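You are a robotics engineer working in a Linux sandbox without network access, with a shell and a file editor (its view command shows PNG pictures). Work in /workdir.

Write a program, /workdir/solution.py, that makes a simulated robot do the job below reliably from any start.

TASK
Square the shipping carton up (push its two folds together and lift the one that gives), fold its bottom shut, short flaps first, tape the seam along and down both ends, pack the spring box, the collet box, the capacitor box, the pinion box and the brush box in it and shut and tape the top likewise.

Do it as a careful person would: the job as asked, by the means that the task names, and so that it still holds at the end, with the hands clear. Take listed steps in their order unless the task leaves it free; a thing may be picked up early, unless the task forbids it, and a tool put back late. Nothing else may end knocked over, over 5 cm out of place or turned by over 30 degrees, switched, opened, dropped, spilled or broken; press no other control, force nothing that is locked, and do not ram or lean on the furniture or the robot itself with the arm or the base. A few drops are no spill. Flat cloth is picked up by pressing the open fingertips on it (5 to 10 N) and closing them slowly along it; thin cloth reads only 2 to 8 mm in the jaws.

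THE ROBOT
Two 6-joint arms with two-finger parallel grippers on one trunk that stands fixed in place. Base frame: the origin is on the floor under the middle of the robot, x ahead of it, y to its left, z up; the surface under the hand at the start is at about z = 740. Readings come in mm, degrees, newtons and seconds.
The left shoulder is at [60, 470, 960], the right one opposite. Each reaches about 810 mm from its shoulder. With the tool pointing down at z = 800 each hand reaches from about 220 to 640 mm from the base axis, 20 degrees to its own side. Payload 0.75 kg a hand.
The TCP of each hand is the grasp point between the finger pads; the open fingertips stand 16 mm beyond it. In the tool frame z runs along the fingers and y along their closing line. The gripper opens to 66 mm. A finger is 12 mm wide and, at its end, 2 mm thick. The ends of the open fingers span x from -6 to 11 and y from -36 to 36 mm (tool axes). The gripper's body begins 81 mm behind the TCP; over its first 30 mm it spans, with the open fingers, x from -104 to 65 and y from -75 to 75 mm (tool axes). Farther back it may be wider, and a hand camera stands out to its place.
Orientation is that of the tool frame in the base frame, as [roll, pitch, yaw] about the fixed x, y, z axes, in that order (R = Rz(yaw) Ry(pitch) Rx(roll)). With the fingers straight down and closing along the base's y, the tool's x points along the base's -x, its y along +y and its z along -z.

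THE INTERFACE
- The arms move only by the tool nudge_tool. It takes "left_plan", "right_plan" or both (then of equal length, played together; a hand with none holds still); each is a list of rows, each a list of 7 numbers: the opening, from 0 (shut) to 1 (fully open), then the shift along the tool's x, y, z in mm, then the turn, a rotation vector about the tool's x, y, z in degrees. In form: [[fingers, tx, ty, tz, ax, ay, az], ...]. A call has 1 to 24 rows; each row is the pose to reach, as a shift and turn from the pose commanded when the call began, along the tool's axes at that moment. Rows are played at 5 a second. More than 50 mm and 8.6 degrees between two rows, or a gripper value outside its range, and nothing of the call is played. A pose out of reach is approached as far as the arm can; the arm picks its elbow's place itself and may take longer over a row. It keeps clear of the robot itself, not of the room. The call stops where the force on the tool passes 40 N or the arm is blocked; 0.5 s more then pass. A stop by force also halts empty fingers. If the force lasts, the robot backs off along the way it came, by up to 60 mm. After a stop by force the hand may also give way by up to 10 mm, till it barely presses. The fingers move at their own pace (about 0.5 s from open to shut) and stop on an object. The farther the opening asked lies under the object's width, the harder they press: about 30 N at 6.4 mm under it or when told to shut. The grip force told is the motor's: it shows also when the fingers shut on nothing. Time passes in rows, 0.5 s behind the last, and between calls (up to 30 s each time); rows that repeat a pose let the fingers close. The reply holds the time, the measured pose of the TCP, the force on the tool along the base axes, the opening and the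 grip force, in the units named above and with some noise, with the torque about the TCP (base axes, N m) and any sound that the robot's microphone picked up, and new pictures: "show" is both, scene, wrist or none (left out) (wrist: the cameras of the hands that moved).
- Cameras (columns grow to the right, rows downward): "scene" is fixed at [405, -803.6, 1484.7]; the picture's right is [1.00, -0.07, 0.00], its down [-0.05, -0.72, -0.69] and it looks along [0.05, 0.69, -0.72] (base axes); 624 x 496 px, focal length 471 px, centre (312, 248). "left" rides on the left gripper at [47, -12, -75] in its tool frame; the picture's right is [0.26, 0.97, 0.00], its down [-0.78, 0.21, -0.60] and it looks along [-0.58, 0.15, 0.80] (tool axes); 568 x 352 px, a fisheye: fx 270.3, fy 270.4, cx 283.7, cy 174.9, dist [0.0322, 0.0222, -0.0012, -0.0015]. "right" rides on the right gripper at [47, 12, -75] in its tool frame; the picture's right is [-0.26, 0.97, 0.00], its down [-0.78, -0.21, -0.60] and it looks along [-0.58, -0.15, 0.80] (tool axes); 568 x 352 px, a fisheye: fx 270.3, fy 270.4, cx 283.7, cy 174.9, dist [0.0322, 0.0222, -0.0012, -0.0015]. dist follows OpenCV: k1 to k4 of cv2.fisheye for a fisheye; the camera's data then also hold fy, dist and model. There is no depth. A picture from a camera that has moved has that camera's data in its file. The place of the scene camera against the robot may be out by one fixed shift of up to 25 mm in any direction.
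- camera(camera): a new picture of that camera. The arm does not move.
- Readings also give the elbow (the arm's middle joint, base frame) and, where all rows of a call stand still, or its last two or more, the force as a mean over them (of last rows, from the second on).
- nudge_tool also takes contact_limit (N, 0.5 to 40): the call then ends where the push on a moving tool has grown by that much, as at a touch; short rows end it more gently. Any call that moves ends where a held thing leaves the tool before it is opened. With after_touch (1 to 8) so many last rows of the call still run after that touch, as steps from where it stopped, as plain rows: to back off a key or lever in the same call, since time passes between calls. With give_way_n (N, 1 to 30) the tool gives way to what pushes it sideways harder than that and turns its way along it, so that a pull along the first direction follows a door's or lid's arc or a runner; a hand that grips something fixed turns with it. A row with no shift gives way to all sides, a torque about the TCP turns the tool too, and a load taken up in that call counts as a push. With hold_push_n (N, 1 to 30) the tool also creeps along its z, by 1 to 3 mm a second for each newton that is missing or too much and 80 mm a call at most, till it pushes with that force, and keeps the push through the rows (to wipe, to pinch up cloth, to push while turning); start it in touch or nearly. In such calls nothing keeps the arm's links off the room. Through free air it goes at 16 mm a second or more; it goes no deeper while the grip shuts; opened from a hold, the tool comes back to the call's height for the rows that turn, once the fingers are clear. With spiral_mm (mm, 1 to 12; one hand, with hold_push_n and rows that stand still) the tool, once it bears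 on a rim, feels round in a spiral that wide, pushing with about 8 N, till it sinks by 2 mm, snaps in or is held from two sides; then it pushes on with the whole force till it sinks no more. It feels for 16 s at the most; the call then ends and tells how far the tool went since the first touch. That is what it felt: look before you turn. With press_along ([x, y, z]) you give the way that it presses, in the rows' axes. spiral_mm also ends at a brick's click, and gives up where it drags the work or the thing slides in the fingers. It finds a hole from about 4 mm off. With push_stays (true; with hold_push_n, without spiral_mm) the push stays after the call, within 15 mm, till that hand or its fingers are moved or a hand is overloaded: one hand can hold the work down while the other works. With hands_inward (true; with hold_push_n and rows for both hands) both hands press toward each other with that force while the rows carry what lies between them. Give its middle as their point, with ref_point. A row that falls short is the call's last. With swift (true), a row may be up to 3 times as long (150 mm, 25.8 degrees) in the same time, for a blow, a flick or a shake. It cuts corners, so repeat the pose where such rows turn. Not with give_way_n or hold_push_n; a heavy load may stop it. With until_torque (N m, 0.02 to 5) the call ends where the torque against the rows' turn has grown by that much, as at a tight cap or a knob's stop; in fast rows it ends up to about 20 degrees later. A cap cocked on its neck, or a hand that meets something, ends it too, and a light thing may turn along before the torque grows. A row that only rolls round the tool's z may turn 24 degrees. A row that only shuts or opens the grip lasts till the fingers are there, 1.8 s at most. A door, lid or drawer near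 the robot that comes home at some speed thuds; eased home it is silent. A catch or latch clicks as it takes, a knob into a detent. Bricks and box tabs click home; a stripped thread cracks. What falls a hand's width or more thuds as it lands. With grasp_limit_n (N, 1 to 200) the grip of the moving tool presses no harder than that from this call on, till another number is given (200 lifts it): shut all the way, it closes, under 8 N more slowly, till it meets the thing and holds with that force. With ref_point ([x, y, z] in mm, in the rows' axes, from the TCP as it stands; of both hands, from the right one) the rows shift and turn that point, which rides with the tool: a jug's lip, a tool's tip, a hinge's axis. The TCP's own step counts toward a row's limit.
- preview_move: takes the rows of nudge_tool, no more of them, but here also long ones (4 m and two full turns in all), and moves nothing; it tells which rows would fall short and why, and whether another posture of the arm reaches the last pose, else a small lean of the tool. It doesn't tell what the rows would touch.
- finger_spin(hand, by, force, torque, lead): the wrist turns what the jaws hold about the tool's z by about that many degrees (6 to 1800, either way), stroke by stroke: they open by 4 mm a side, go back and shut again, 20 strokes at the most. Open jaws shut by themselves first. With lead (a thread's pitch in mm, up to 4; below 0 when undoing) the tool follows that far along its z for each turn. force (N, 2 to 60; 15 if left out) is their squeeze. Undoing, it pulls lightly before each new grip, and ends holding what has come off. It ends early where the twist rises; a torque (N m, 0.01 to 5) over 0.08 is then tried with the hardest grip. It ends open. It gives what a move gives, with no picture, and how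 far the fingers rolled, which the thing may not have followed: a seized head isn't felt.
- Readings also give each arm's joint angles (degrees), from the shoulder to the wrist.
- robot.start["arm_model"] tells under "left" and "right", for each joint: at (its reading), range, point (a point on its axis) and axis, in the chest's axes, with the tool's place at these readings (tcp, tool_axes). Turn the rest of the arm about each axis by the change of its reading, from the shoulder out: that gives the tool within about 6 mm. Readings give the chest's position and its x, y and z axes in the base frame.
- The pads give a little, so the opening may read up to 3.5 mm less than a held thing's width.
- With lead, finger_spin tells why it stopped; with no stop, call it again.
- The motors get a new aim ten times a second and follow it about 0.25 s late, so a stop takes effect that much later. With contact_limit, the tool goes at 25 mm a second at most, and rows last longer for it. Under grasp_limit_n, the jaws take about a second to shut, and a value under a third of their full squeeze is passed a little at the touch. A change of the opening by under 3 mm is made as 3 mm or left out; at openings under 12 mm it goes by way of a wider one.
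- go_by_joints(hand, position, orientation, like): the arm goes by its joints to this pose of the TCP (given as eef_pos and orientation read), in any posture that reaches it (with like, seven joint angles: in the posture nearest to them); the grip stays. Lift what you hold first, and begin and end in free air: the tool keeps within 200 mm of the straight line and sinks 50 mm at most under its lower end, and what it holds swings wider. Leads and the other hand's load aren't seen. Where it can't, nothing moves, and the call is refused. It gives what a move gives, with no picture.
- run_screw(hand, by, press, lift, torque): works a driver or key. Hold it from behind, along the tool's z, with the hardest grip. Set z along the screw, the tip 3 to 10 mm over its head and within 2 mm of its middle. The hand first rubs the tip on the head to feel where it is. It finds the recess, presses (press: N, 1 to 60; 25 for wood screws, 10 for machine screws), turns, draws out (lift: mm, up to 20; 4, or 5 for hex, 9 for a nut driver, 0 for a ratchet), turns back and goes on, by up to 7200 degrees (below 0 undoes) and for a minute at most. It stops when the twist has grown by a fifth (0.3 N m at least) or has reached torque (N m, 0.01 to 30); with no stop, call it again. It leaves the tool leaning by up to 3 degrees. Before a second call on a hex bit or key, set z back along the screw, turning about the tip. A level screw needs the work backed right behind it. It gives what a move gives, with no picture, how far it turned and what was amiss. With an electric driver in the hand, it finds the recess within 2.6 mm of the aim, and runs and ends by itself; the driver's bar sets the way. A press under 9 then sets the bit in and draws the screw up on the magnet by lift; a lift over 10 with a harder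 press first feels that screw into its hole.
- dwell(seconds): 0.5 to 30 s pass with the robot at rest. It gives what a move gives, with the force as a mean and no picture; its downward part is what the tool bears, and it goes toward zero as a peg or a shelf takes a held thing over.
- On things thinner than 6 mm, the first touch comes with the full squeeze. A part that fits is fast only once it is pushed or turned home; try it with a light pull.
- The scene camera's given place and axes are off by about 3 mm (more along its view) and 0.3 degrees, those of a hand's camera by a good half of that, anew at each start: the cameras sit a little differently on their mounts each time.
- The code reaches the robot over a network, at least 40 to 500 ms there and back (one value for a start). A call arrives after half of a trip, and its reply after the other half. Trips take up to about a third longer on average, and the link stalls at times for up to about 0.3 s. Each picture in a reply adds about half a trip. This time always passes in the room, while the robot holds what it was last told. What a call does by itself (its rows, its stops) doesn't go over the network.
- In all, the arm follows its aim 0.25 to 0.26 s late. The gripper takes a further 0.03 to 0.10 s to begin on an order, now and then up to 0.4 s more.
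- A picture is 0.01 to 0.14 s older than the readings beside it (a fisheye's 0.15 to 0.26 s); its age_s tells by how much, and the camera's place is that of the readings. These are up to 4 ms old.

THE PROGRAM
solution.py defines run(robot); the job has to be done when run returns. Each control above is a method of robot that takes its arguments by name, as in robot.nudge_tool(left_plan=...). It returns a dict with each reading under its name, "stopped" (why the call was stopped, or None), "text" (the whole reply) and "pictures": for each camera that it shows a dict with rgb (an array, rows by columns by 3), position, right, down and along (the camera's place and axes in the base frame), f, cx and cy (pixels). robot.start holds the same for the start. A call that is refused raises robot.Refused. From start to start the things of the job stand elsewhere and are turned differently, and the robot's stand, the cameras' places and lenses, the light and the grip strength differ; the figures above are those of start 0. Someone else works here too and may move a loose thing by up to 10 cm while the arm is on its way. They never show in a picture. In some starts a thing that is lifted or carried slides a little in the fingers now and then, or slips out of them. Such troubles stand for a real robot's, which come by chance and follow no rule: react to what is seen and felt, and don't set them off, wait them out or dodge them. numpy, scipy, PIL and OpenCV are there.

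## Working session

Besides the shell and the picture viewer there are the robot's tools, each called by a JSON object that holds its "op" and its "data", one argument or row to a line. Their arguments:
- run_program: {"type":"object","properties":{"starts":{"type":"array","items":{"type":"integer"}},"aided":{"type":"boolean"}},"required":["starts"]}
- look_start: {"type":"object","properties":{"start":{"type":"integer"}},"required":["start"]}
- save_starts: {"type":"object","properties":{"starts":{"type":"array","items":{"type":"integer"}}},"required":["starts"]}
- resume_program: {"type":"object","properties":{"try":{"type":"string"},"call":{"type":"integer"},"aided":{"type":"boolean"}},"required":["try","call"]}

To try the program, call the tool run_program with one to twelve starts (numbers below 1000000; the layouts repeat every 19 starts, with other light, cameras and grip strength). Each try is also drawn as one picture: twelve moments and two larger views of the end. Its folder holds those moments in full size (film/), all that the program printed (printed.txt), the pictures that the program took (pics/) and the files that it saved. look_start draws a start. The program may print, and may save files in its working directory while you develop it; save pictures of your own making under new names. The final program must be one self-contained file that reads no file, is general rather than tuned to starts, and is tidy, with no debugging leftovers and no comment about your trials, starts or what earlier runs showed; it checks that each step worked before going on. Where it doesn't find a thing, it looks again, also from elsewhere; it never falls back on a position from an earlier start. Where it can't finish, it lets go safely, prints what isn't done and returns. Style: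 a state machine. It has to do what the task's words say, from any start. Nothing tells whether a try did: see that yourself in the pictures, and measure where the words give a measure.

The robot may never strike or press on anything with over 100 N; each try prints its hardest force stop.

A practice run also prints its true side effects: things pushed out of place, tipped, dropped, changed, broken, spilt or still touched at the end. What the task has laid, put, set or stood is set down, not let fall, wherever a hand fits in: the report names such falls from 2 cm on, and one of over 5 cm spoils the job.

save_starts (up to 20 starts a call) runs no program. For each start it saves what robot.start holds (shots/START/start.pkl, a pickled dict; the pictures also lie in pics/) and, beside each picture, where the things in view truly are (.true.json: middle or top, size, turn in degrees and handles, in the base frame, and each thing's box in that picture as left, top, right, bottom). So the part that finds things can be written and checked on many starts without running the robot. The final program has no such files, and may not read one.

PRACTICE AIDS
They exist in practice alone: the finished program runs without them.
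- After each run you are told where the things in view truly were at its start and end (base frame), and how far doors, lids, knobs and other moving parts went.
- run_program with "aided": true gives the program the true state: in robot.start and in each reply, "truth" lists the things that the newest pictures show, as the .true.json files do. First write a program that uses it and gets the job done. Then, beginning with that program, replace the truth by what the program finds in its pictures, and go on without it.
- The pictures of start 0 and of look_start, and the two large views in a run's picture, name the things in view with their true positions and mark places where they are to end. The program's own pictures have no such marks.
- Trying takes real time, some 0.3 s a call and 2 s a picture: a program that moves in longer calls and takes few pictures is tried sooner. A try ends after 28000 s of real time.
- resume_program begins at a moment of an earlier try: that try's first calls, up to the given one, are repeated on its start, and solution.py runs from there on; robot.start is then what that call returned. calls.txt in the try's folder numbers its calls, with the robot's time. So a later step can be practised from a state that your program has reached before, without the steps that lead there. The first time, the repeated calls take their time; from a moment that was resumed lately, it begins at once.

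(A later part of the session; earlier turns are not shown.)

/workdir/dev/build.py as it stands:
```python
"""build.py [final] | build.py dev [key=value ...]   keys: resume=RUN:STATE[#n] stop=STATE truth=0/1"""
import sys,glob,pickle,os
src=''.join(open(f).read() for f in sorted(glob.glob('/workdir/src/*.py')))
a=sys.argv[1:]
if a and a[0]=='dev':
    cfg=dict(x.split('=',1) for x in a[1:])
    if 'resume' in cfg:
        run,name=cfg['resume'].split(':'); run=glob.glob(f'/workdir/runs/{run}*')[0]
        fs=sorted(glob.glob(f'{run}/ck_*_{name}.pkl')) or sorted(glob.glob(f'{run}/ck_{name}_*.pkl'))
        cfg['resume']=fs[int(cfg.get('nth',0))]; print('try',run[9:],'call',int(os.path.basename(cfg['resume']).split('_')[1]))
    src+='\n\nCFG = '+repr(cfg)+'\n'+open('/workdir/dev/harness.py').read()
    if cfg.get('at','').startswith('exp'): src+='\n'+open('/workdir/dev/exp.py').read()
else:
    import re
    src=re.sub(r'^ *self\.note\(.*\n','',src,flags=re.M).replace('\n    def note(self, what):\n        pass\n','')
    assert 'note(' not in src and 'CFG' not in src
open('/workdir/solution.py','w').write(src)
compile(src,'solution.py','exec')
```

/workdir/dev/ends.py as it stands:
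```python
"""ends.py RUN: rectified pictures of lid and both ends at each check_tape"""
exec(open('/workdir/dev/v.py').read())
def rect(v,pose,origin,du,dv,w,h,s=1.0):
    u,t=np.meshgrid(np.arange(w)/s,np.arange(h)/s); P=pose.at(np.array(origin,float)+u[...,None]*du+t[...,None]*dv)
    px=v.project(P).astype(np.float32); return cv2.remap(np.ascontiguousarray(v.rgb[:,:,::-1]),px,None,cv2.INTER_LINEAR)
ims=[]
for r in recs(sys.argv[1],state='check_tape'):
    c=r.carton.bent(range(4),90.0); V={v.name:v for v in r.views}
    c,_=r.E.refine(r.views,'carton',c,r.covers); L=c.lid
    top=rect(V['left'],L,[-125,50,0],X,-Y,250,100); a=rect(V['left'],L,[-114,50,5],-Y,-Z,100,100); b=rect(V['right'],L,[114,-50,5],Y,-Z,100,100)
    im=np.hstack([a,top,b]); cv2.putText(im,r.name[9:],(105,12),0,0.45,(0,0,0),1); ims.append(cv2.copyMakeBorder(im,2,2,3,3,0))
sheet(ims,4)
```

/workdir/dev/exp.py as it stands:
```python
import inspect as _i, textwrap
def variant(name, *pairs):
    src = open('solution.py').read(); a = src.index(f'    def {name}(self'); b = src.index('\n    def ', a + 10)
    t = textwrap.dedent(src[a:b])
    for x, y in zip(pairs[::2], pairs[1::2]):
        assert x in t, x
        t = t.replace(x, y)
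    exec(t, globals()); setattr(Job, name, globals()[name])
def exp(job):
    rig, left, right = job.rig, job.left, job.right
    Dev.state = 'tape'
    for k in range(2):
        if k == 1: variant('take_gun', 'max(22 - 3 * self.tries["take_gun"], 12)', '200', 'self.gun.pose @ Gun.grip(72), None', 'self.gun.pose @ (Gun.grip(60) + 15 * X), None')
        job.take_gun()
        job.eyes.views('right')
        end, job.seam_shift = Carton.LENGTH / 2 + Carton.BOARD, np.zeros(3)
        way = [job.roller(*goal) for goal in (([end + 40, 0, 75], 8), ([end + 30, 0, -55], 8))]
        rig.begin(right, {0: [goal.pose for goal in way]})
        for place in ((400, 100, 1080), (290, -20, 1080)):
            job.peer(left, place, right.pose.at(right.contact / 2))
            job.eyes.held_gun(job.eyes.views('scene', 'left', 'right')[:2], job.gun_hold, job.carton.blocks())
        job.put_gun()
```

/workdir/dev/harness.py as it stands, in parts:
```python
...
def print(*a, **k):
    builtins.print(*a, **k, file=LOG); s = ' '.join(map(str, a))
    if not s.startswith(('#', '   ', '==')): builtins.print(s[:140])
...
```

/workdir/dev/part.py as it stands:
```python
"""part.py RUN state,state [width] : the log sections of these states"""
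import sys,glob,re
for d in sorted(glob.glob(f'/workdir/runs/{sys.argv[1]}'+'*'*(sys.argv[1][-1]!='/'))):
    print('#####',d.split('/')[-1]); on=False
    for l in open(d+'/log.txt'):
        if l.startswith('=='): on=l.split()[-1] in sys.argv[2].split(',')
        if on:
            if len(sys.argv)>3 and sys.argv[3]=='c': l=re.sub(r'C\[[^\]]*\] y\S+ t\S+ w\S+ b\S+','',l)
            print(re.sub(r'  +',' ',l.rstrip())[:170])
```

```bash
cd /workdir && python dev/ends.py 112_ && python dev/build.py dev && python -c "
print([(s,s%19) for s in range(105,135)])"
```

```text
[(105, 10), (106, 11), (107, 12), (108, 13), (109, 14), (110, 15), (111, 16), (112, 17), (113, 18), (114, 0), (115, 1), (116, 2), (117, 3), (118, 4), (119, 5), (120, 6), (121, 7), (122, 8), (123, 9), (124, 10), (125, 11), (126, 12), (127, 13), (128, 14), (129, 15), (130, 16), (131, 17), (132, 18), (133, 0), (134, 1)]
```

View /tmp/m.png

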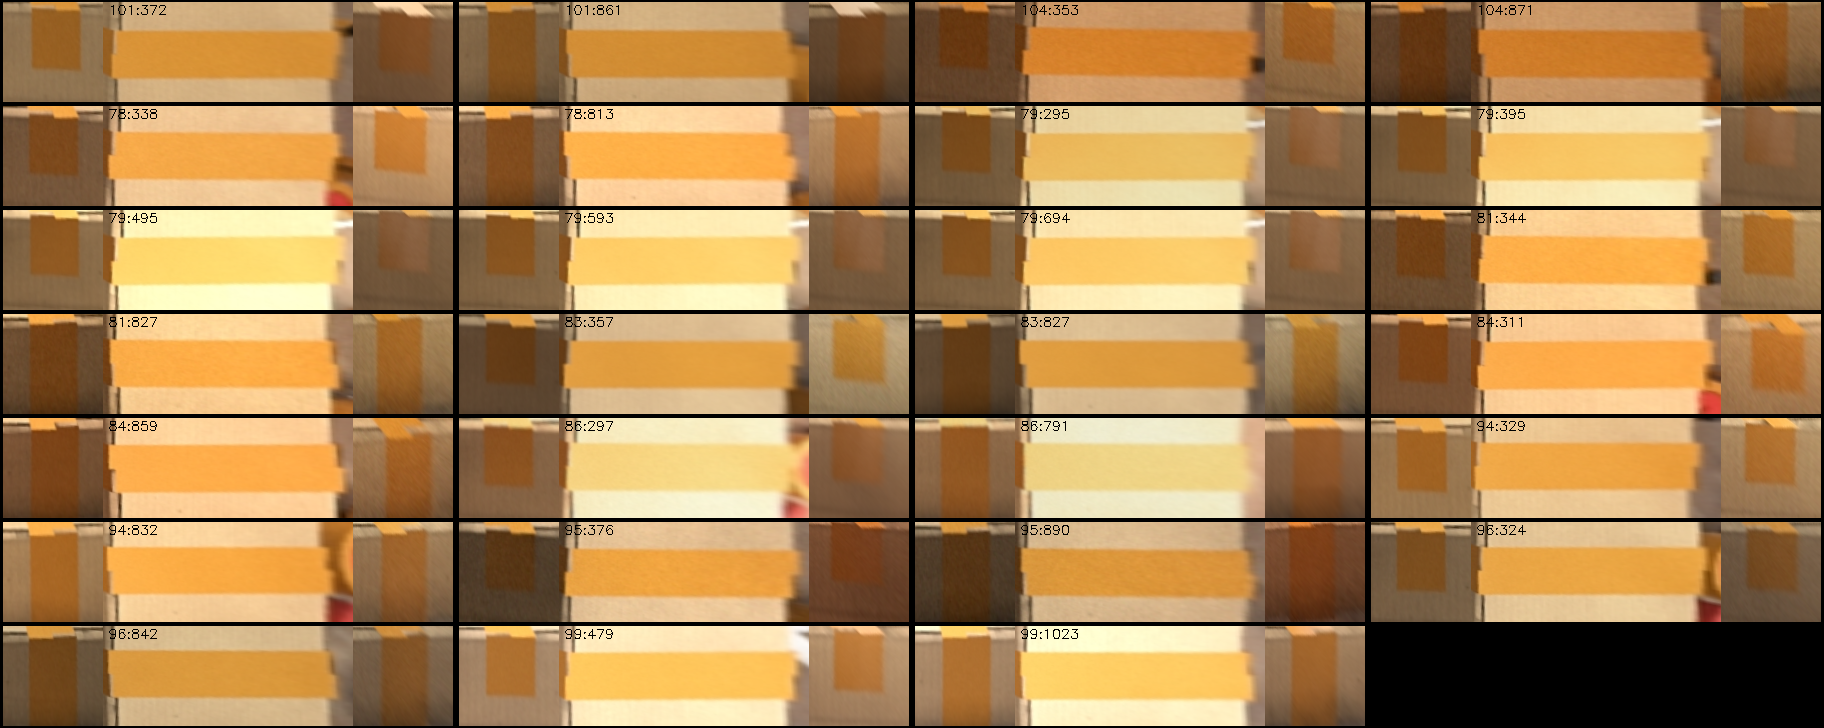

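{"op": "run_program", "data": {
  "starts": [105,106,107,108,109,110,111,112,113,119,115,116],
  "aided": true
}}

```text
start 105: the program ran to its end; ended at 1983 s after 850 calls; force stops 0; side effects: none; picture: runs/113_start105/film.png
truly, at the start (base frame, mm): shipping carton middle [471.0, -106.0, 742.0], turned -86.0 degrees; spring box middle [365.0, 93.0, 753.0], turned -57.0 degrees; shipping carton inside top [429.0, -108.0, 818.0], turned -86.0 degrees; collet box middle [280.0, 202.0, 755.0], turned -97.0 degrees; capacitor box middle [365.0, 192.0, 756.0], turned -81.0 degrees; pinion box middle [465.0, 216.0, 758.0], turned 149.0 degrees; brush box middle [578.0, 66.0, 752.0], turned 164.0 degrees; shipping carton left bottom flap middle [387.0, -76.0, 748.0], turned to 0.0 degrees (shut 90.0, open 0.0); shipping carton front bottom flap middle [385.0, -111.0, 742.0], turned to 0.0 degrees (shut 90.0, open 0.0); shipping carton left wall middle [469.0, -71.0, 748.0], turned to 2.0 degrees (shut 90.0, open 0.0); shipping carton back bottom flap middle [395.0, -261.0, 751.0], turned to 0.0 degrees (shut 90.0, open 0.0); shipping carton right bottom flap middle [401.0, -296.0, 744.0], turned to -0.0 degrees (shut 90.0, open 0.0); shipping carton left top flap middle [551.0, -65.0, 748.0], turned to 0.0 degrees (shut 90.0, open 0.0); shipping carton back wall middle [481.0, -255.0, 751.0], turned to 178.0 degrees (shut 90.0, open 0.0); shipping carton right wall middle [484.0, -290.0, 744.0], turned to 2.0 degrees (shut 90.0, open 0.0); shipping carton front top flap middle [558.0, -100.0, 742.0], turned to 0.0 degrees (shut 90.0, open 0.0)
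truly, at the end (base frame, mm): shipping carton middle [493.0, -105.0, 790.0], turned -44.0 degrees; shipping carton inside top [439.0, -160.0, 748.0], turned -44.0 degrees
truly, parts that move: shipping carton left bottom flap turns from 90 (shut) to 0 (open) degrees: 0 at the start, -1.2 to 145.3 on the way, 89.7 at the end; shipping carton front bottom flap turns from 90 (shut) to 0 (open) degrees: 0 at the start, -1 to 90.3 on the way, 90 at the end; shipping carton left wall turns from 90 (shut) to 0 (open) degrees: 2 at the start, 2 to 135 on the way, 88 at the end; shipping carton back bottom flap turns from 90 (shut) to 0 (open) degrees: 0 at the start, -8.9 to 90.3 on the way, 90 at the end; shipping carton right bottom flap turns from 90 (shut) to 0 (open) degrees: -0 at the start, -4 to 146.5 on the way, 89.7 at the end; shipping carton left top flap turns from 90 (shut) to 0 (open) degrees: 0 at the start, -2.3 to 142.5 on the way, 90 at the end; shipping carton back wall turns from 90 (shut) to 0 (open) degrees: 178 at the start, 45 to 178 on the way, 92 at the end; shipping carton right wall turns from 90 (shut) to 0 (open) degrees: 2 at the start, 2 to 135 on the way, 88 at the end
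pack: the fingers have missed the capacitor box
The carton is packed, shut and taped.
end r=1512 cpu=89

start 106: the program ran to its end; ended at 1971 s after 827 calls; force stops 0; side effects: none; picture: runs/113_start106/film.png
truly, at the start (base frame, mm): shipping carton middle [456.0, -153.0, 742.0], turned -71.0 degrees; spring box middle [329.0, 196.0, 753.0], turned 74.0 degrees; shipping carton inside top [417.0, -167.0, 818.0], turned -71.0 degrees; collet box middle [425.0, 69.0, 755.0], turned 102.0 degrees; capacitor box middle [542.0, 163.0, 756.0], turned -89.0 degrees; pinion box middle [513.0, 307.0, 758.0], turned 4.0 degrees; brush box middle [552.0, 78.0, 752.0], turned 154.0 degrees; shipping carton back bottom flap middle [425.0, -324.0, 751.0], turned to 0.0 degrees (shut 90.0, open 0.0); shipping carton back wall middle [506.0, -295.0, 751.0], turned to 178.0 degrees (shut 90.0, open 0.0); shipping carton front bottom flap middle [375.0, -182.0, 742.0], turned to 0.0 degrees (shut 90.0, open 0.0); shipping carton left bottom flap middle [367.0, -148.0, 748.0], turned to 0.0 degrees (shut 90.0, open 0.0); shipping carton left wall middle [445.0, -120.0, 748.0], turned to 2.0 degrees (shut 90.0, open 0.0); shipping carton back top flap middle [588.0, -266.0, 751.0], turned to 0.0 degrees (shut 90.0, open 0.0); shipping carton front top flap middle [538.0, -125.0, 742.0], turned to 0.0 degrees (shut 90.0, open 0.0); shipping carton left top flap middle [522.0, -93.0, 748.0], turned to 0.0 degrees (shut 90.0, open 0.0); red tape gun middle [657.0, -518.0, 769.0], turned 24.0 degrees
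truly, at the end (base frame, mm): shipping carton middle [500.0, -97.0, 790.0], turned -44.0 degrees; shipping carton inside top [447.0, -152.0, 748.0], turned -44.0 degrees
truly, parts that move: shipping carton back bottom flap turns from 90 (shut) to 0 (open) degrees: 0 at the start, -10.1 to 90.4 on the way, 90 at the end; shipping carton back wall turns from 90 (shut) to 0 (open) degrees: 178 at the start, 45 to 178 on the way, 92.5 at the end; shipping carton front bottom flap turns from 90 (shut) to 0 (open) degrees: 0 at the start, -1.5 to 90.3 on the way, 90 at the end; shipping carton left bottom flap turns from 90 (shut) to 0 (open) degrees: 0 at the start, -1.3 to 146 on the way, 89.7 at the end; shipping carton left wall turns from 90 (shut) to 0 (open) degrees: 2 at the start, 2 to 135 on the way, 87.5 at the end; shipping carton back top flap turns from 90 (shut) to 0 (open) degrees: 0 at the start, -95.8 to 90.3 on the way, 90.1 at the end; shipping carton front top flap turns from 90 (shut) to 0 (open) degrees: 0 at the start, -104.1 to 90.3 on the way, 90.3 at the end; shipping carton left top flap turns from 90 (shut) to 0 (open) degrees: 0 at the start, -0.8 to 142.5 on the way, 90 at the end
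!! 136 left hand out of reach, approached as far as the arm can: row 1 (row 1: the arm can't take that pose from this posture; short by 0.0 
pack: the fingers have missed the spring box
The carton is packed, shut and taped.
end r=1472 cpu=86

start 107: the program ran to its end; ended at 2179 s after 817 calls; force stops 0; side effects: none; picture: runs/113_start107/film.png
truly, at the start (base frame, mm): shipping carton middle [449.0, -268.0, 742.0], turned -82.0 degrees; spring box middle [457.0, 69.0, 753.0], turned 81.0 degrees; shipping carton inside top [407.0, -275.0, 818.0], turned -82.0 degrees; collet box middle [375.0, 127.0, 755.0], turned -21.0 degrees; capacitor box middle [316.0, 30.0, 756.0], turned 90.0 degrees; pinion box middle [400.0, -22.0, 758.0], turned 121.0 degrees; brush box middle [567.0, -12.0, 752.0], turned 170.0 degrees; shipping carton back wall middle [470.0, -417.0, 751.0], turned to 178.0 degrees (shut 90.0, open 0.0); shipping carton back bottom flap middle [385.0, -429.0, 751.0], turned to 0.0 degrees (shut 90.0, open 0.0); shipping carton right wall middle [476.0, -452.0, 744.0], turned to 2.0 degrees (shut 90.0, open 0.0); shipping carton right bottom flap middle [394.0, -464.0, 744.0], turned to -0.0 degrees (shut 90.0, open 0.0); shipping carton back top flap middle [556.0, -404.0, 751.0], turned to 0.0 degrees (shut 90.0, open 0.0); shipping carton right top flap middle [557.0, -439.0, 744.0], turned to -0.0 degrees (shut 90.0, open 0.0); shipping carton front bottom flap middle [363.0, -281.0, 742.0], turned to 0.0 degrees (shut 90.0, open 0.0); shipping carton left wall middle [444.0, -234.0, 748.0], turned to 2.0 degrees (shut 90.0, open 0.0); shipping carton left bottom flap middle [362.0, -246.0, 748.0], turned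 to 0.0 degrees (shut 90.0, open 0.0)
truly, at the end (base frame, mm): shipping carton middle [492.0, -104.0, 790.0], turned -40.0 degrees; shipping carton inside top [442.0, -163.0, 748.0], turned -40.0 degrees
truly, parts that move: shipping carton back wall turns from 90 (shut) to 0 (open) degrees: 178 at the start, 46.1 to 178 on the way, 90.9 at the end; shipping carton back bottom flap turns from 90 (shut) to 0 (open) degrees: 0 at the start, -5.2 to 90.3 on the way, 90 at the end; shipping carton right wall turns from 90 (shut) to 0 (open) degrees: 2 at the start, 2 to 133.9 on the way, 89.1 at the end; shipping carton right bottom flap turns from 90 (shut) to 0 (open) degrees: -0 at the start, -0 to 146.3 on the way, 89.7 at the end; shipping carton back top flap turns from 90 (shut) to 0 (open) degrees: 0 at the start, -98.7 to 90.3 on the way, 90.1 at the end; shipping carton right top flap turns from 90 (shut) to 0 (open) degrees: -0 at the start, -0 to 135.7 on the way, 90 at the end; shipping carton front bottom flap turns from 90 (shut) to 0 (open) degrees: 0 at the start, -4.8 to 90.3 on the way, 90 at the end; shipping carton left wall turns from 90 (shut) to 0 (open) degrees: 2 at the start, 2 to 133.9 on the way, 89.1 at the end
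solution.py:2161: UserWarning: Optimal rotation is not uniquely or poorly defined for the given sets of vectors.
  A, B = np.array(A), np.array(B); R = Rotation.align_vectors(B - B.mean(0), A - A.mean(0))[0].as_matrix(); p = B.mean(0) - R @ A.mean(0)
The carton is packed, shut and taped.
end r=1600 cpu=89

start 108: the program ran to its end; ended at 2124 s after 883 calls; force stops 0; side effects: none; picture: runs/113_start108/film.png
truly, at the start (base frame, mm): shipping carton middle [468.0, -157.0, 742.0], turned -81.0 degrees; spring box middle [299.0, 15.0, 753.0], turned -166.0 degrees; shipping carton inside top [426.0, -164.0, 818.0], turned -81.0 degrees; collet box middle [334.0, 137.0, 755.0], turned 130.0 degrees; capacitor box middle [383.0, 19.0, 756.0], turned -81.0 degrees; pinion box middle [474.0, 189.0, 758.0], turned -179.0 degrees; brush box middle [493.0, 88.0, 752.0], turned -100.0 degrees; shipping carton left bottom flap middle [381.0, -135.0, 748.0], turned to 0.0 degrees (shut 90.0, open 0.0); shipping carton front bottom flap middle [382.0, -171.0, 742.0], turned to 0.0 degrees (shut 90.0, open 0.0); shipping carton left wall middle [462.0, -122.0, 748.0], turned to 2.0 degrees (shut 90.0, open 0.0); shipping carton back bottom flap middle [406.0, -319.0, 751.0], turned to 0.0 degrees (shut 90.0, open 0.0); shipping carton left top flap middle [544.0, -110.0, 748.0], turned to 0.0 degrees (shut 90.0, open 0.0); shipping carton back wall middle [491.0, -305.0, 751.0], turned to 178.0 degrees (shut 90.0, open 0.0); shipping carton front top flap middle [553.0, -144.0, 742.0], turned to 0.0 degrees (shut 90.0, open 0.0); shipping carton back top flap middle [576.0, -292.0, 751.0], turned to 0.0 degrees (shut 90.0, open 0.0)
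truly, at the end (base frame, mm): shipping carton middle [481.0, -108.0, 790.0], turned -42.0 degrees; shipping carton inside top [430.0, -165.0, 748.0], turned -42.0 degrees
truly, parts that move: shipping carton left bottom flap turns from 90 (shut) to 0 (open) degrees: 0 at the start, -1.8 to 142.4 on the way, 89.7 at the end; shipping carton front bottom flap turns from 90 (shut) to 0 (open) degrees: 0 at the start, -1.1 to 90.3 on the way, 90 at the end; shipping carton left wall turns from 90 (shut) to 0 (open) degrees: 2 at the start, 2 to 135 on the way, 88 at the end; shipping carton back bottom flap turns from 90 (shut) to 0 (open) degrees: 0 at the start, -8.1 to 90.8 on the way, 90 at the end; shipping carton left top flap turns from 90 (shut) to 0 (open) degrees: 0 at the start, -0.6 to 142.5 on the way, 90 at the end; shipping carton back wall turns from 90 (shut) to 0 (open) degrees: 178 at the start, 45 to 178 on the way, 92 at the end; shipping carton front top flap turns from 90 (shut) to 0 (open) degrees: 0 at the start, -88.5 to 90.4 on the way, 90.3 at the end; shipping carton back top flap turns from 90 (shut) to 0 (open) degrees: 0 at the start, -105.7 to 90.3 on the way, 90 at the end
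The carton is packed, shut and taped.
end r=1605 cpu=88

start 109: the program ran to its end; ended at 1965 s after 820 calls; force stops 0; side effects: none; picture: runs/113_start109/film.png
truly, at the start (base frame, mm): spring box middle [302.0, 197.0, 753.0], turned 113.0 degrees; shipping carton inside top [420.0, -36.0, 818.0], turned -97.0 degrees; collet box middle [303.0, 300.0, 755.0], turned -41.0 degrees; capacitor box middle [405.0, 155.0, 756.0], turned -81.0 degrees; pinion box middle [529.0, 182.0, 758.0], turned 48.0 degrees; brush box middle [299.0, 96.0, 752.0], turned 173.0 degrees; shipping carton front bottom flap middle [376.0, -31.0, 742.0], turned to 0.0 degrees (shut 90.0, open 0.0); shipping carton left bottom flap middle [384.0, 3.0, 748.0], turned to 0.0 degrees (shut 90.0, open 0.0); shipping carton back bottom flap middle [359.0, -180.0, 751.0], turned to 0.0 degrees (shut 90.0, open 0.0); shipping carton left wall middle [466.0, -6.0, 748.0], turned to 2.0 degrees (shut 90.0, open 0.0); shipping carton back wall middle [444.0, -190.0, 751.0], turned to 178.0 degrees (shut 90.0, open 0.0); shipping carton right bottom flap middle [358.0, -215.0, 744.0], turned to -0.0 degrees (shut 90.0, open 0.0); shipping carton right wall middle [440.0, -225.0, 744.0], turned to 2.0 degrees (shut 90.0, open 0.0); shipping carton left top flap middle [548.0, -16.0, 748.0], turned to 0.0 degrees (shut 90.0, open 0.0); shipping carton front top flap middle [547.0, -51.0, 742.0], turned to 0.0 degrees (shut 90.0, open 0.0); shipping carton back top flap middle [530.0, -200.0, 751.0], turned to 0.0 degrees (shut 90.0, open 0.0)
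truly, at the end (base frame, mm): shipping carton middle [489.0, -105.0, 790.0], turned -42.0 degrees; shipping carton inside top [437.0, -162.0, 748.0], turned -42.0 degrees
truly, parts that move: shipping carton front bottom flap turns from 90 (shut) to 0 (open) degrees: 0 at the start, -1 to 90.3 on the way, 90 at the end; shipping carton left bottom flap turns from 90 (shut) to 0 (open) degrees: 0 at the start, -5.8 to 142.5 on the way, 89.7 at the end; shipping carton back bottom flap turns from 90 (shut) to 0 (open) degrees: 0 at the start, -10.1 to 90.3 on the way, 90 at the end; shipping carton left wall turns from 90 (shut) to 0 (open) degrees: 2 at the start, 2 to 135 on the way, 88.1 at the end; shipping carton back wall turns from 90 (shut) to 0 (open) degrees: 178 at the start, 45 to 178 on the way, 91.9 at the end; shipping carton right bottom flap turns from 90 (shut) to 0 (open) degrees: -0 at the start, -3.7 to 145.4 on the way, 89.7 at the end; shipping carton right wall turns from 90 (shut) to 0 (open) degrees: 2 at the start, 2 to 135 on the way, 88.1 at the end; shipping carton left top flap turns from 90 (shut) to 0 (open) degrees: 0 at the start, -1.4 to 142.5 on the way, 90 at the end
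pack: the fingers have missed the pinion box
The carton is packed, shut and taped.
end r=1502 cpu=83

start 110: the program ran to its end; ended at 2003 s after 838 calls; force stops 0; side effects: none; picture: runs/113_start110/film.png
truly, at the start (base frame, mm): spring box middle [331.0, 90.0, 753.0], turned 2.0 degrees; shipping carton inside top [428.0, -155.0, 818.0], turned -75.0 degrees; collet box middle [566.0, 96.0, 755.0], turned 117.0 degrees; capacitor box middle [478.0, 195.0, 756.0], turned -23.0 degrees; pinion box middle [328.0, 183.0, 758.0], turned -26.0 degrees; brush box middle [438.0, 68.0, 752.0], turned 55.0 degrees; shipping carton back bottom flap middle [424.0, -311.0, 751.0], turned to 0.0 degrees (shut 90.0, open 0.0); shipping carton right bottom flap middle [437.0, -344.0, 744.0], turned to -0.0 degrees (shut 90.0, open 0.0); shipping carton back wall middle [507.0, -288.0, 751.0], turned to 178.0 degrees (shut 90.0, open 0.0); shipping carton front bottom flap middle [385.0, -166.0, 742.0], turned to 0.0 degrees (shut 90.0, open 0.0); shipping carton left bottom flap middle [380.0, -131.0, 748.0], turned to 0.0 degrees (shut 90.0, open 0.0); shipping carton left wall middle [459.0, -110.0, 748.0], turned to 2.0 degrees (shut 90.0, open 0.0); shipping carton back top flap middle [591.0, -266.0, 751.0], turned to 0.0 degrees (shut 90.0, open 0.0); shipping carton front top flap middle [552.0, -121.0, 742.0], turned to 0.0 degrees (shut 90.0, open 0.0); shipping carton left top flap middle [539.0, -88.0, 748.0], turned to 0.0 degrees (shut 90.0, open 0.0)
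truly, at the end (base frame, mm): shipping carton middle [502.0, -102.0, 790.0], turned -43.0 degrees; shipping carton inside top [449.0, -158.0, 748.0], turned -43.0 degrees
truly, parts that move: shipping carton back bottom flap turns from 90 (shut) to 0 (open) degrees: 0 at the start, -5.6 to 90.3 on the way, 90 at the end; shipping carton right bottom flap turns from 90 (shut) to 0 (open) degrees: -0 at the start, -3.9 to 145.4 on the way, 89.7 at the end; shipping carton back wall turns from 90 (shut) to 0 (open) degrees: 178 at the start, 45 to 178 on the way, 92.5 at the end; shipping carton front bottom flap turns from 90 (shut) to 0 (open) degrees: 0 at the start, -1.1 to 90.3 on the way, 90 at the end; shipping carton left bottom flap turns from 90 (shut) to 0 (open) degrees: 0 at the start, -1.1 to 142.9 on the way, 89.7 at the end; shipping carton left wall turns from 90 (shut) to 0 (open) degrees: 2 at the start, 2 to 135 on the way, 87.5 at the end; shipping carton back top flap turns from 90 (shut) to 0 (open) degrees: 0 at the start, -95 to 90.3 on the way, 90 at the end; shipping carton front top flap turns from 90 (shut) to 0 (open) degrees: 0 at the start, -88.4 to 90.3 on the way, 90.3 at the end
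!! 138 left hand out of reach, approached as far as the arm can: row 1 (row 1: the arm can't take that pose from this posture; short by 0.0 
pack: the fingers have missed the spring box
The carton is packed, shut and taped.
end r=1515 cpu=89

start 111: the program ran to its end; ended at 1950 s after 840 calls; force stops 0; side effects: none; picture: runs/113_start111/film.png
truly, at the start (base frame, mm): spring box middle [493.0, 232.0, 753.0], turned -134.0 degrees; shipping carton inside top [456.0, -198.0, 818.0], turned -73.0 degrees; collet box middle [298.0, 104.0, 755.0], turned 137.0 degrees; capacitor box middle [464.0, 4.0, 756.0], turned 71.0 degrees; pinion box middle [289.0, 194.0, 758.0], turned 21.0 degrees; brush box middle [348.0, -7.0, 752.0], turned -83.0 degrees; shipping carton left bottom flap middle [407.0, -177.0, 748.0], turned to 0.0 degrees (shut 90.0, open 0.0); shipping carton front bottom flap middle [414.0, -211.0, 742.0], turned to 0.0 degrees (shut 90.0, open 0.0); shipping carton left wall middle [486.0, -152.0, 748.0], turned to 2.0 degrees (shut 90.0, open 0.0); shipping carton back bottom flap middle [458.0, -354.0, 751.0], turned to 0.0 degrees (shut 90.0, open 0.0); shipping carton left top flap middle [565.0, -128.0, 748.0], turned to 0.0 degrees (shut 90.0, open 0.0); shipping carton right bottom flap middle [472.0, -387.0, 744.0], turned to -0.0 degrees (shut 90.0, open 0.0); shipping carton front top flap middle [579.0, -160.0, 742.0], turned to 0.0 degrees (shut 90.0, open 0.0); shipping carton back wall middle [541.0, -329.0, 751.0], turned to 178.0 degrees (shut 90.0, open 0.0); shipping carton right wall middle [551.0, -363.0, 744.0], turned to 2.0 degrees (shut 90.0, open 0.0)
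truly, at the end (base frame, mm): shipping carton middle [497.0, -104.0, 790.0], turned -46.0 degrees; shipping carton inside top [442.0, -158.0, 748.0], turned -46.0 degrees
truly, parts that move: shipping carton left bottom flap turns from 90 (shut) to 0 (open) degrees: 0 at the start, -1.4 to 144.5 on the way, 89.7 at the end; shipping carton front bottom flap turns from 90 (shut) to 0 (open) degrees: 0 at the start, -2.5 to 90.3 on the way, 90 at the end; shipping carton left wall turns from 90 (shut) to 0 (open) degrees: 2 at the start, 2 to 135 on the way, 87.5 at the end; shipping carton back bottom flap turns from 90 (shut) to 0 (open) degrees: 0 at the start, -8.4 to 90.4 on the way, 90 at the end; shipping carton left top flap turns from 90 (shut) to 0 (open) degrees: 0 at the start, -1.9 to 142.5 on the way, 90 at the end; shipping carton right bottom flap turns from 90 (shut) to 0 (open) degrees: -0 at the start, -3.4 to 143.5 on the way, 89.7 at the end; shipping carton front top flap turns from 90 (shut) to 0 (open) degrees: 0 at the start, -105.1 to 90.4 on the way, 90.3 at the end; shipping carton back wall turns from 90 (shut) to 0 (open) degrees: 178 at the start, 45 to 178 on the way, 92.5 at the end
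!! 154 left hand out of reach, approached as far as the arm can: row 1 (row 1: the arm can't take that pose from this posture; short by 0.0 
The carton is packed, shut and taped.
end r=1493 cpu=86

start 112: the program ran to its end; ended at 1943 s after 834 calls; force stops 0; side effects: none; picture: runs/113_start112/film.png
truly, at the start (base frame, mm): shipping carton middle [362.0, -101.0, 742.0], turned -66.0 degrees; spring box middle [317.0, 106.0, 753.0], turned -157.0 degrees; shipping carton inside top [323.0, -118.0, 818.0], turned -66.0 degrees; collet box middle [554.0, 73.0, 755.0], turned -72.0 degrees; capacitor box middle [430.0, 112.0, 756.0], turned -74.0 degrees; pinion box middle [512.0, 170.0, 758.0], turned 71.0 degrees; brush box middle [421.0, 228.0, 752.0], turned 12.0 degrees; shipping carton back wall middle [423.0, -238.0, 751.0], turned to 178.0 degrees (shut 90.0, open 0.0); shipping carton back bottom flap middle [344.0, -273.0, 751.0], turned to 0.0 degrees (shut 90.0, open 0.0); shipping carton right wall middle [437.0, -270.0, 744.0], turned to 2.0 degrees (shut 90.0, open 0.0); shipping carton right bottom flap middle [362.0, -304.0, 744.0], turned to -0.0 degrees (shut 90.0, open 0.0); shipping carton left top flap middle [423.0, -36.0, 748.0], turned to 0.0 degrees (shut 90.0, open 0.0); shipping carton front bottom flap middle [283.0, -136.0, 742.0], turned to 0.0 degrees (shut 90.0, open 0.0); shipping carton back top flap middle [501.0, -203.0, 751.0], turned to 0.0 degrees (shut 90.0, open 0.0); shipping carton left wall middle [347.0, -69.0, 748.0], turned to 2.0 degrees (shut 90.0, open 0.0); shipping carton left bottom flap middle [272.0, -103.0, 748.0], turned to 0.0 degrees (shut 90.0, open 0.0)
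truly, at the end (base frame, mm): shipping carton middle [503.0, -95.0, 790.0], turned -45.0 degrees; shipping carton inside top [449.0, -149.0, 748.0], turned -45.0 degrees
truly, parts that move: shipping carton back wall turns from 90 (shut) to 0 (open) degrees: 178 at the start, 45 to 178 on the way, 92.6 at the end; shipping carton back bottom flap turns from 90 (shut) to 0 (open) degrees: 0 at the start, -8 to 90.3 on the way, 90 at the end; shipping carton right wall turns from 90 (shut) to 0 (open) degrees: 2 at the start, 2 to 135 on the way, 87.4 at the end; shipping carton right bottom flap turns from 90 (shut) to 0 (open) degrees: -0 at the start, -0.2 to 144.9 on the way, 89.7 at the end; shipping carton left top flap turns from 90 (shut) to 0 (open) degrees: 0 at the start, -1.4 to 142.5 on the way, 90 at the end; shipping carton front bottom flap turns from 90 (shut) to 0 (open) degrees: 0 at the start, -1.7 to 90.3 on the way, 90 at the end; shipping carton back top flap turns from 90 (shut) to 0 (open) degrees: 0 at the start, -101.4 to 90.3 on the way, 90.1 at the end; shipping carton left wall turns from 90 (shut) to 0 (open) degrees: 2 at the start, 2 to 135 on the way, 87.4 at the end
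pack: the fingers have missed the spring box
The carton is packed, shut and taped.
end r=1460 cpu=78

start 113: the program ran to its end; ended at 1932 s after 832 calls; force stops 0; side effects: none; picture: runs/113_start113/film.png
truly, at the start (base frame, mm): shipping carton middle [463.0, -45.0, 742.0], turned -90.0 degrees; spring box middle [440.0, 269.0, 753.0], turned -82.0 degrees; shipping carton inside top [421.0, -45.0, 818.0], turned -90.0 degrees; collet box middle [370.0, 283.0, 755.0], turned -106.0 degrees; capacitor box middle [462.0, 148.0, 756.0], turned -169.0 degrees; pinion box middle [515.0, 281.0, 758.0], turned -7.0 degrees; brush box middle [593.0, 277.0, 752.0], turned 98.0 degrees; shipping carton back bottom flap middle [376.0, -194.0, 751.0], turned to 0.0 degrees (shut 90.0, open 0.0); shipping carton front bottom flap middle [377.0, -44.0, 742.0], turned to 0.0 degrees (shut 90.0, open 0.0); shipping carton left bottom flap middle [381.0, -9.0, 748.0], turned to 0.0 degrees (shut 90.0, open 0.0); shipping carton right bottom flap middle [380.0, -229.0, 744.0], turned to -0.0 degrees (shut 90.0, open 0.0); shipping carton back wall middle [462.0, -195.0, 751.0], turned to 178.0 degrees (shut 90.0, open 0.0); shipping carton left wall middle [463.0, -10.0, 748.0], turned to 2.0 degrees (shut 90.0, open 0.0); shipping carton back top flap middle [549.0, -195.0, 751.0], turned to 0.0 degrees (shut 90.0, open 0.0); shipping carton front top flap middle [550.0, -45.0, 742.0], turned to 0.0 degrees (shut 90.0, open 0.0); shipping carton left top flap middle [546.0, -10.0, 748.0], turned to 0.0 degrees (shut 90.0, open 0.0)
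truly, at the end (base frame, mm): shipping carton middle [505.0, -98.0, 790.0], turned -46.0 degrees; shipping carton inside top [450.0, -152.0, 748.0], turned -46.0 degrees
truly, parts that move: shipping carton back bottom flap turns from 90 (shut) to 0 (open) degrees: 0 at the start, -6 to 90.4 on the way, 90 at the end; shipping carton front bottom flap turns from 90 (shut) to 0 (open) degrees: 0 at the start, -1.8 to 90.3 on the way, 90 at the end; shipping carton left bottom flap turns from 90 (shut) to 0 (open) degrees: 0 at the start, -2.2 to 145.5 on the way, 89.7 at the end; shipping carton right bottom flap turns from 90 (shut) to 0 (open) degrees: -0 at the start, -4.6 to 147 on the way, 89.7 at the end; shipping carton back wall turns from 90 (shut) to 0 (open) degrees: 178 at the start, 45 to 178 on the way, 92.6 at the end; shipping carton left wall turns from 90 (shut) to 0 (open) degrees: 2 at the start, 2 to 135 on the way, 87.4 at the end; shipping carton back top flap turns from 90 (shut) to 0 (open) degrees: 0 at the start, -99.4 to 90.3 on the way, 90 at the end; shipping carton front top flap turns from 90 (shut) to 0 (open) degrees: 0 at the start, -87.9 to 90.4 on the way, 90.3 at the end
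The carton is packed, shut and taped.
end r=1436 cpu=87

start 119: the program ran to its end; ended at 2021 s after 857 calls; force stops 0; side effects: none; picture: runs/113_start119/film.png
truly, at the start (base frame, mm): shipping carton middle [411.0, -121.0, 742.0], turned -48.0 degrees; spring box middle [374.0, 194.0, 753.0], turned 61.0 degrees; shipping carton inside top [380.0, -150.0, 818.0], turned -48.0 degrees; collet box middle [292.0, 251.0, 755.0], turned -73.0 degrees; capacitor box middle [305.0, 105.0, 756.0], turned 89.0 degrees; pinion box middle [607.0, 109.0, 758.0], turned -51.0 degrees; brush box middle [522.0, 89.0, 752.0], turned -60.0 degrees; shipping carton left bottom flap middle [326.0, -151.0, 748.0], turned to 0.0 degrees (shut 90.0, open 0.0); shipping carton front bottom flap middle [347.0, -179.0, 742.0], turned to 0.0 degrees (shut 90.0, open 0.0); shipping carton left wall middle [387.0, -95.0, 748.0], turned to 2.0 degrees (shut 90.0, open 0.0); shipping carton left top flap middle [448.0, -40.0, 748.0], turned to 0.0 degrees (shut 90.0, open 0.0); shipping carton back bottom flap middle [448.0, -290.0, 751.0], turned to 0.0 degrees (shut 90.0, open 0.0); shipping carton front top flap middle [474.0, -63.0, 742.0], turned to 0.0 degrees (shut 90.0, open 0.0); shipping carton back wall middle [512.0, -232.0, 751.0], turned to 178.0 degrees (shut 90.0, open 0.0); shipping carton back top flap middle [576.0, -174.0, 751.0], turned to 0.0 degrees (shut 90.0, open 0.0)
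truly, at the end (base frame, mm): shipping carton middle [491.0, -96.0, 790.0], turned -44.0 degrees; shipping carton inside top [438.0, -152.0, 748.0], turned -44.0 degrees
truly, parts that move: shipping carton left bottom flap turns from 90 (shut) to 0 (open) degrees: 0 at the start, -1.4 to 145.7 on the way, 89.7 at the end; shipping carton front bottom flap turns from 90 (shut) to 0 (open) degrees: 0 at the start, -1.5 to 90.3 on the way, 90 at the end; shipping carton left wall turns from 90 (shut) to 0 (open) degrees: 2 at the start, 2 to 135 on the way, 87.5 at the end; shipping carton left top flap turns from 90 (shut) to 0 (open) degrees: 0 at the start, -0.6 to 142.5 on the way, 90 at the end; shipping carton back bottom flap turns from 90 (shut) to 0 (open) degrees: 0 at the start, -8.4 to 90.3 on the way, 90 at the end; shipping carton front top flap turns from 90 (shut) to 0 (open) degrees: 0 at the start, -88.7 to 90.3 on the way, 90.3 at the end; shipping carton back wall turns from 90 (shut) to 0 (open) degrees: 178 at the start, 45 to 178 on the way, 92.5 at the end; shipping carton back top flap turns from 90 (shut) to 0 (open) degrees: 0 at the start, -98.1 to 90.3 on the way, 90.1 at the end
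The carton is packed, shut and taped.
end r=1517 cpu=89

start 115: the program ran to its end; ended at 2522 s after 918 calls; force stops 0; side effects: none; picture: runs/113_start115/film.png
truly, at the start (base frame, mm): shipping carton middle [499.0, -151.0, 742.0], turned -73.0 degrees; spring box middle [354.0, 261.0, 753.0], turned -102.0 degrees; shipping carton inside top [458.0, -163.0, 818.0], turned -73.0 degrees; collet box middle [385.0, 162.0, 755.0], turned -50.0 degrees; capacitor box middle [387.0, 47.0, 756.0], turned 134.0 degrees; pinion box middle [475.0, 183.0, 758.0], turned 106.0 degrees; brush box middle [551.0, 96.0, 752.0], turned -33.0 degrees; shipping carton left bottom flap middle [410.0, -141.0, 748.0], turned to 0.0 degrees (shut 90.0, open 0.0); shipping carton front bottom flap middle [416.0, -176.0, 742.0], turned to 0.0 degrees (shut 90.0, open 0.0); shipping carton left wall middle [489.0, -117.0, 748.0], turned to 2.0 degrees (shut 90.0, open 0.0); shipping carton back bottom flap middle [458.0, -319.0, 751.0], turned to 0.0 degrees (shut 90.0, open 0.0); shipping carton left top flap middle [568.0, -94.0, 748.0], turned to 0.0 degrees (shut 90.0, open 0.0); shipping carton back wall middle [541.0, -295.0, 751.0], turned to 178.0 degrees (shut 90.0, open 0.0); shipping carton front top flap middle [581.0, -127.0, 742.0], turned to 0.0 degrees (shut 90.0, open 0.0); shipping carton right bottom flap middle [472.0, -352.0, 744.0], turned to -0.0 degrees (shut 90.0, open 0.0); shipping carton right wall middle [551.0, -329.0, 744.0], turned to 2.0 degrees (shut 90.0, open 0.0)
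truly, at the end (base frame, mm): shipping carton middle [489.0, -98.0, 790.0], turned -37.0 degrees; shipping carton inside top [443.0, -160.0, 748.0], turned -37.0 degrees
truly, parts that move: shipping carton left bottom flap turns from 90 (shut) to 0 (open) degrees: 0 at the start, -1.1 to 142.5 on the way, 89.7 at the end; shipping carton front bottom flap turns from 90 (shut) to 0 (open) degrees: 0 at the start, -1.6 to 90.3 on the way, 90 at the end; shipping carton left wall turns from 90 (shut) to 0 (open) degrees: 2 at the start, 2 to 135 on the way, 89.3 at the end; shipping carton back bottom flap turns from 90 (shut) to 0 (open) degrees: 0 at the start, -11 to 90.4 on the way, 90 at the end; shipping carton left top flap turns from 90 (shut) to 0 (open) degrees: 0 at the start, 0 to 142.5 on the way, 90 at the end; shipping carton back wall turns from 90 (shut) to 0 (open) degrees: 178 at the start, 45 to 178 on the way, 90.7 at the end; shipping carton front top flap turns from 90 (shut) to 0 (open) degrees: 0 at the start, -88 to 90.3 on the way, 90.3 at the end; shipping carton right bottom flap turns from 90 (shut) to 0 (open) degrees: -0 at the start, -3.6 to 145.2 on the way, 89.7 at the end
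!! STOP 607 stopped in row 5 (right hand): the held thing left the tool; the commanded pose is now the measured one
pack: stopped in row 5 (right hand): the held thing left the tool; the commanded pose is now the measured one
!! STOP 865 stopped in row 7 (right hand): the held thing left the tool; the commanded pose is now the measured one
put_gun: stopped in row 7 (right hand): the held thing left the tool; the commanded pose is now the measured one
The carton is packed, shut and taped.
end r=1772 cpu=93

start 116: the program ran to its end; ended at 2292 s after 835 calls; force stops 0; side effects: none; picture: runs/113_start116/film.png
truly, at the start (base frame, mm): shipping carton middle [418.0, -123.0, 742.0], turned -68.0 degrees; spring box middle [561.0, 25.0, 753.0], turned -179.0 degrees; shipping carton inside top [379.0, -138.0, 818.0], turned -68.0 degrees; collet box middle [368.0, 153.0, 755.0], turned -89.0 degrees; capacitor box middle [404.0, 54.0, 756.0], turned 13.0 degrees; pinion box middle [285.0, 187.0, 758.0], turned 83.0 degrees; brush box middle [524.0, 211.0, 752.0], turned -101.0 degrees; shipping carton front bottom flap middle [338.0, -155.0, 742.0], turned to 0.0 degrees (shut 90.0, open 0.0); shipping carton left bottom flap middle [328.0, -121.0, 748.0], turned to 0.0 degrees (shut 90.0, open 0.0); shipping carton left wall middle [405.0, -90.0, 748.0], turned to 2.0 degrees (shut 90.0, open 0.0); shipping carton back bottom flap middle [394.0, -294.0, 751.0], turned to 0.0 degrees (shut 90.0, open 0.0); shipping carton back wall middle [474.0, -262.0, 751.0], turned to 178.0 degrees (shut 90.0, open 0.0); shipping carton left top flap middle [481.0, -59.0, 748.0], turned to 0.0 degrees (shut 90.0, open 0.0); shipping carton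 front top flap middle [498.0, -90.0, 742.0], turned to 0.0 degrees (shut 90.0, open 0.0); shipping carton back top flap middle [554.0, -229.0, 751.0], turned to 0.0 degrees (shut 90.0, open 0.0); red tape gun middle [563.0, -497.0, 769.0], turned 19.0 degrees
truly, at the end (base frame, mm): shipping carton middle [493.0, -93.0, 790.0], turned -38.0 degrees; shipping carton inside top [446.0, -153.0, 748.0], turned -38.0 degrees
truly, parts that move: shipping carton front bottom flap turns from 90 (shut) to 0 (open) degrees: 0 at the start, -1.5 to 90.3 on the way, 90 at the end; shipping carton left bottom flap turns from 90 (shut) to 0 (open) degrees: 0 at the start, -1.4 to 145.8 on the way, 89.7 at the end; shipping carton left wall turns from 90 (shut) to 0 (open) degrees: 2 at the start, 2 to 135 on the way, 89 at the end; shipping carton back bottom flap turns from 90 (shut) to 0 (open) degrees: 0 at the start, -7.2 to 90.3 on the way, 90 at the end; shipping carton back wall turns from 90 (shut) to 0 (open) degrees: 178 at the start, 45 to 178 on the way, 91 at the end; shipping carton left top flap turns from 90 (shut) to 0 (open) degrees: 0 at the start, -2.1 to 142.5 on the way, 90 at the end; shipping carton front top flap turns from 90 (shut) to 0 (open) degrees: 0 at the start, -104.1 to 90.3 on the way, 90.3 at the end; shipping carton back top flap turns from 90 (shut) to 0 (open) degrees: 0 at the start, -97.3 to 90.3 on the way, 90 at the end
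The carton is packed, shut and taped.
end r=1675 cpu=84
```

```bash
cd /workdir; python dev/ends.py 113_; python dev/part.py 113_start115/ put_gun,seek,take_gun | tail -32 | cut -c1-200
```

```text
== #36 t=108 r=73 seek
 find gun 0.94 at [ 646. -524. 769.] ?
 find spr 0.96 d[-3 3 0] y1
 find col 0.95 d[0 5 0] y-4
 find cap 0.96 d[0 4 0] y-0
 find pin 0.96 d[-1 3 0] y-1
 find bru 0.95 d[-1 2 0] y0
 free_places 901 [ 285. -450.] [585. 360.]
== #254 t=743 r=544 take_gun
 locate han 0.93 at [ 649. -520. 769.] ?
#261 gripped l[-2 2 2]o66 r[2 1 1]o22 C[ 441 -162 864] y-44 t0 w87 b89/53/89/45
== #324 t=923 r=692 put_gun
#333 down r[ 7 -5 12]o22 C[ 444 -158 864] y-45 t0 w88 b90/90/90/90 roller[ 532 -31 -147] lean83 hold[-46 -15 -8] s66
 locate han 0.92 at [ 654. -526. 769.] ?
 carton 0.92 d[2 0 0] y-0 w1 b0/-0/0/-0 C[ 443 -158 864] y-44 t0 w88 b90/90/90/90
== #613 t=1666 r=1178 seek
 find pin 0.90 d[-2 2 0] y1
== #784 t=2146 r=1508 take_gun
 locate han 0.94 at [ 654. -524. 769.] ?
#791 gripped l[-1 3 1]o66 r[1 1 1]o22 C[ 438 -164 790] y-38 t0 w91 b87/53/88/48
== #857 t=2330 r=1667 put_gun
!! STOP 865 stopped in row 7 (right hand): the held thing left the tool; the commanded pose is now the measured one
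put_gun: stopped in row 7 (right hand): the held thing left the tool; the commanded pose is now the measured one
 carton 0.97 d[ 1 -2 0] y0 w-0 b0/-0/0/-0 C[ 439 -160 790] y-37 t0 w91 b90/90/90/90
== #877 t=2389 r=1703 seek
 find gun 0.93 d[ 2 -2 0] y0
== #886 t=2421 r=1719 take_gun
 locate han 0.94 at [ 563. -579. 769.] ?
#892 gripped l[ 0 -2 2]o66 r[-2 2 -2]o22 C[ 439 -160 790] y-37 t0 w91 b90/90/90/90
== #894 t=2447 r=1732 put_gun
#899 down r[ 7 0 11]o22 roller[520 -93 -71] lean83 hold[-46 -16 -12] s65
 locate han 0.92 at [ 652. -524. 769.] ?
```

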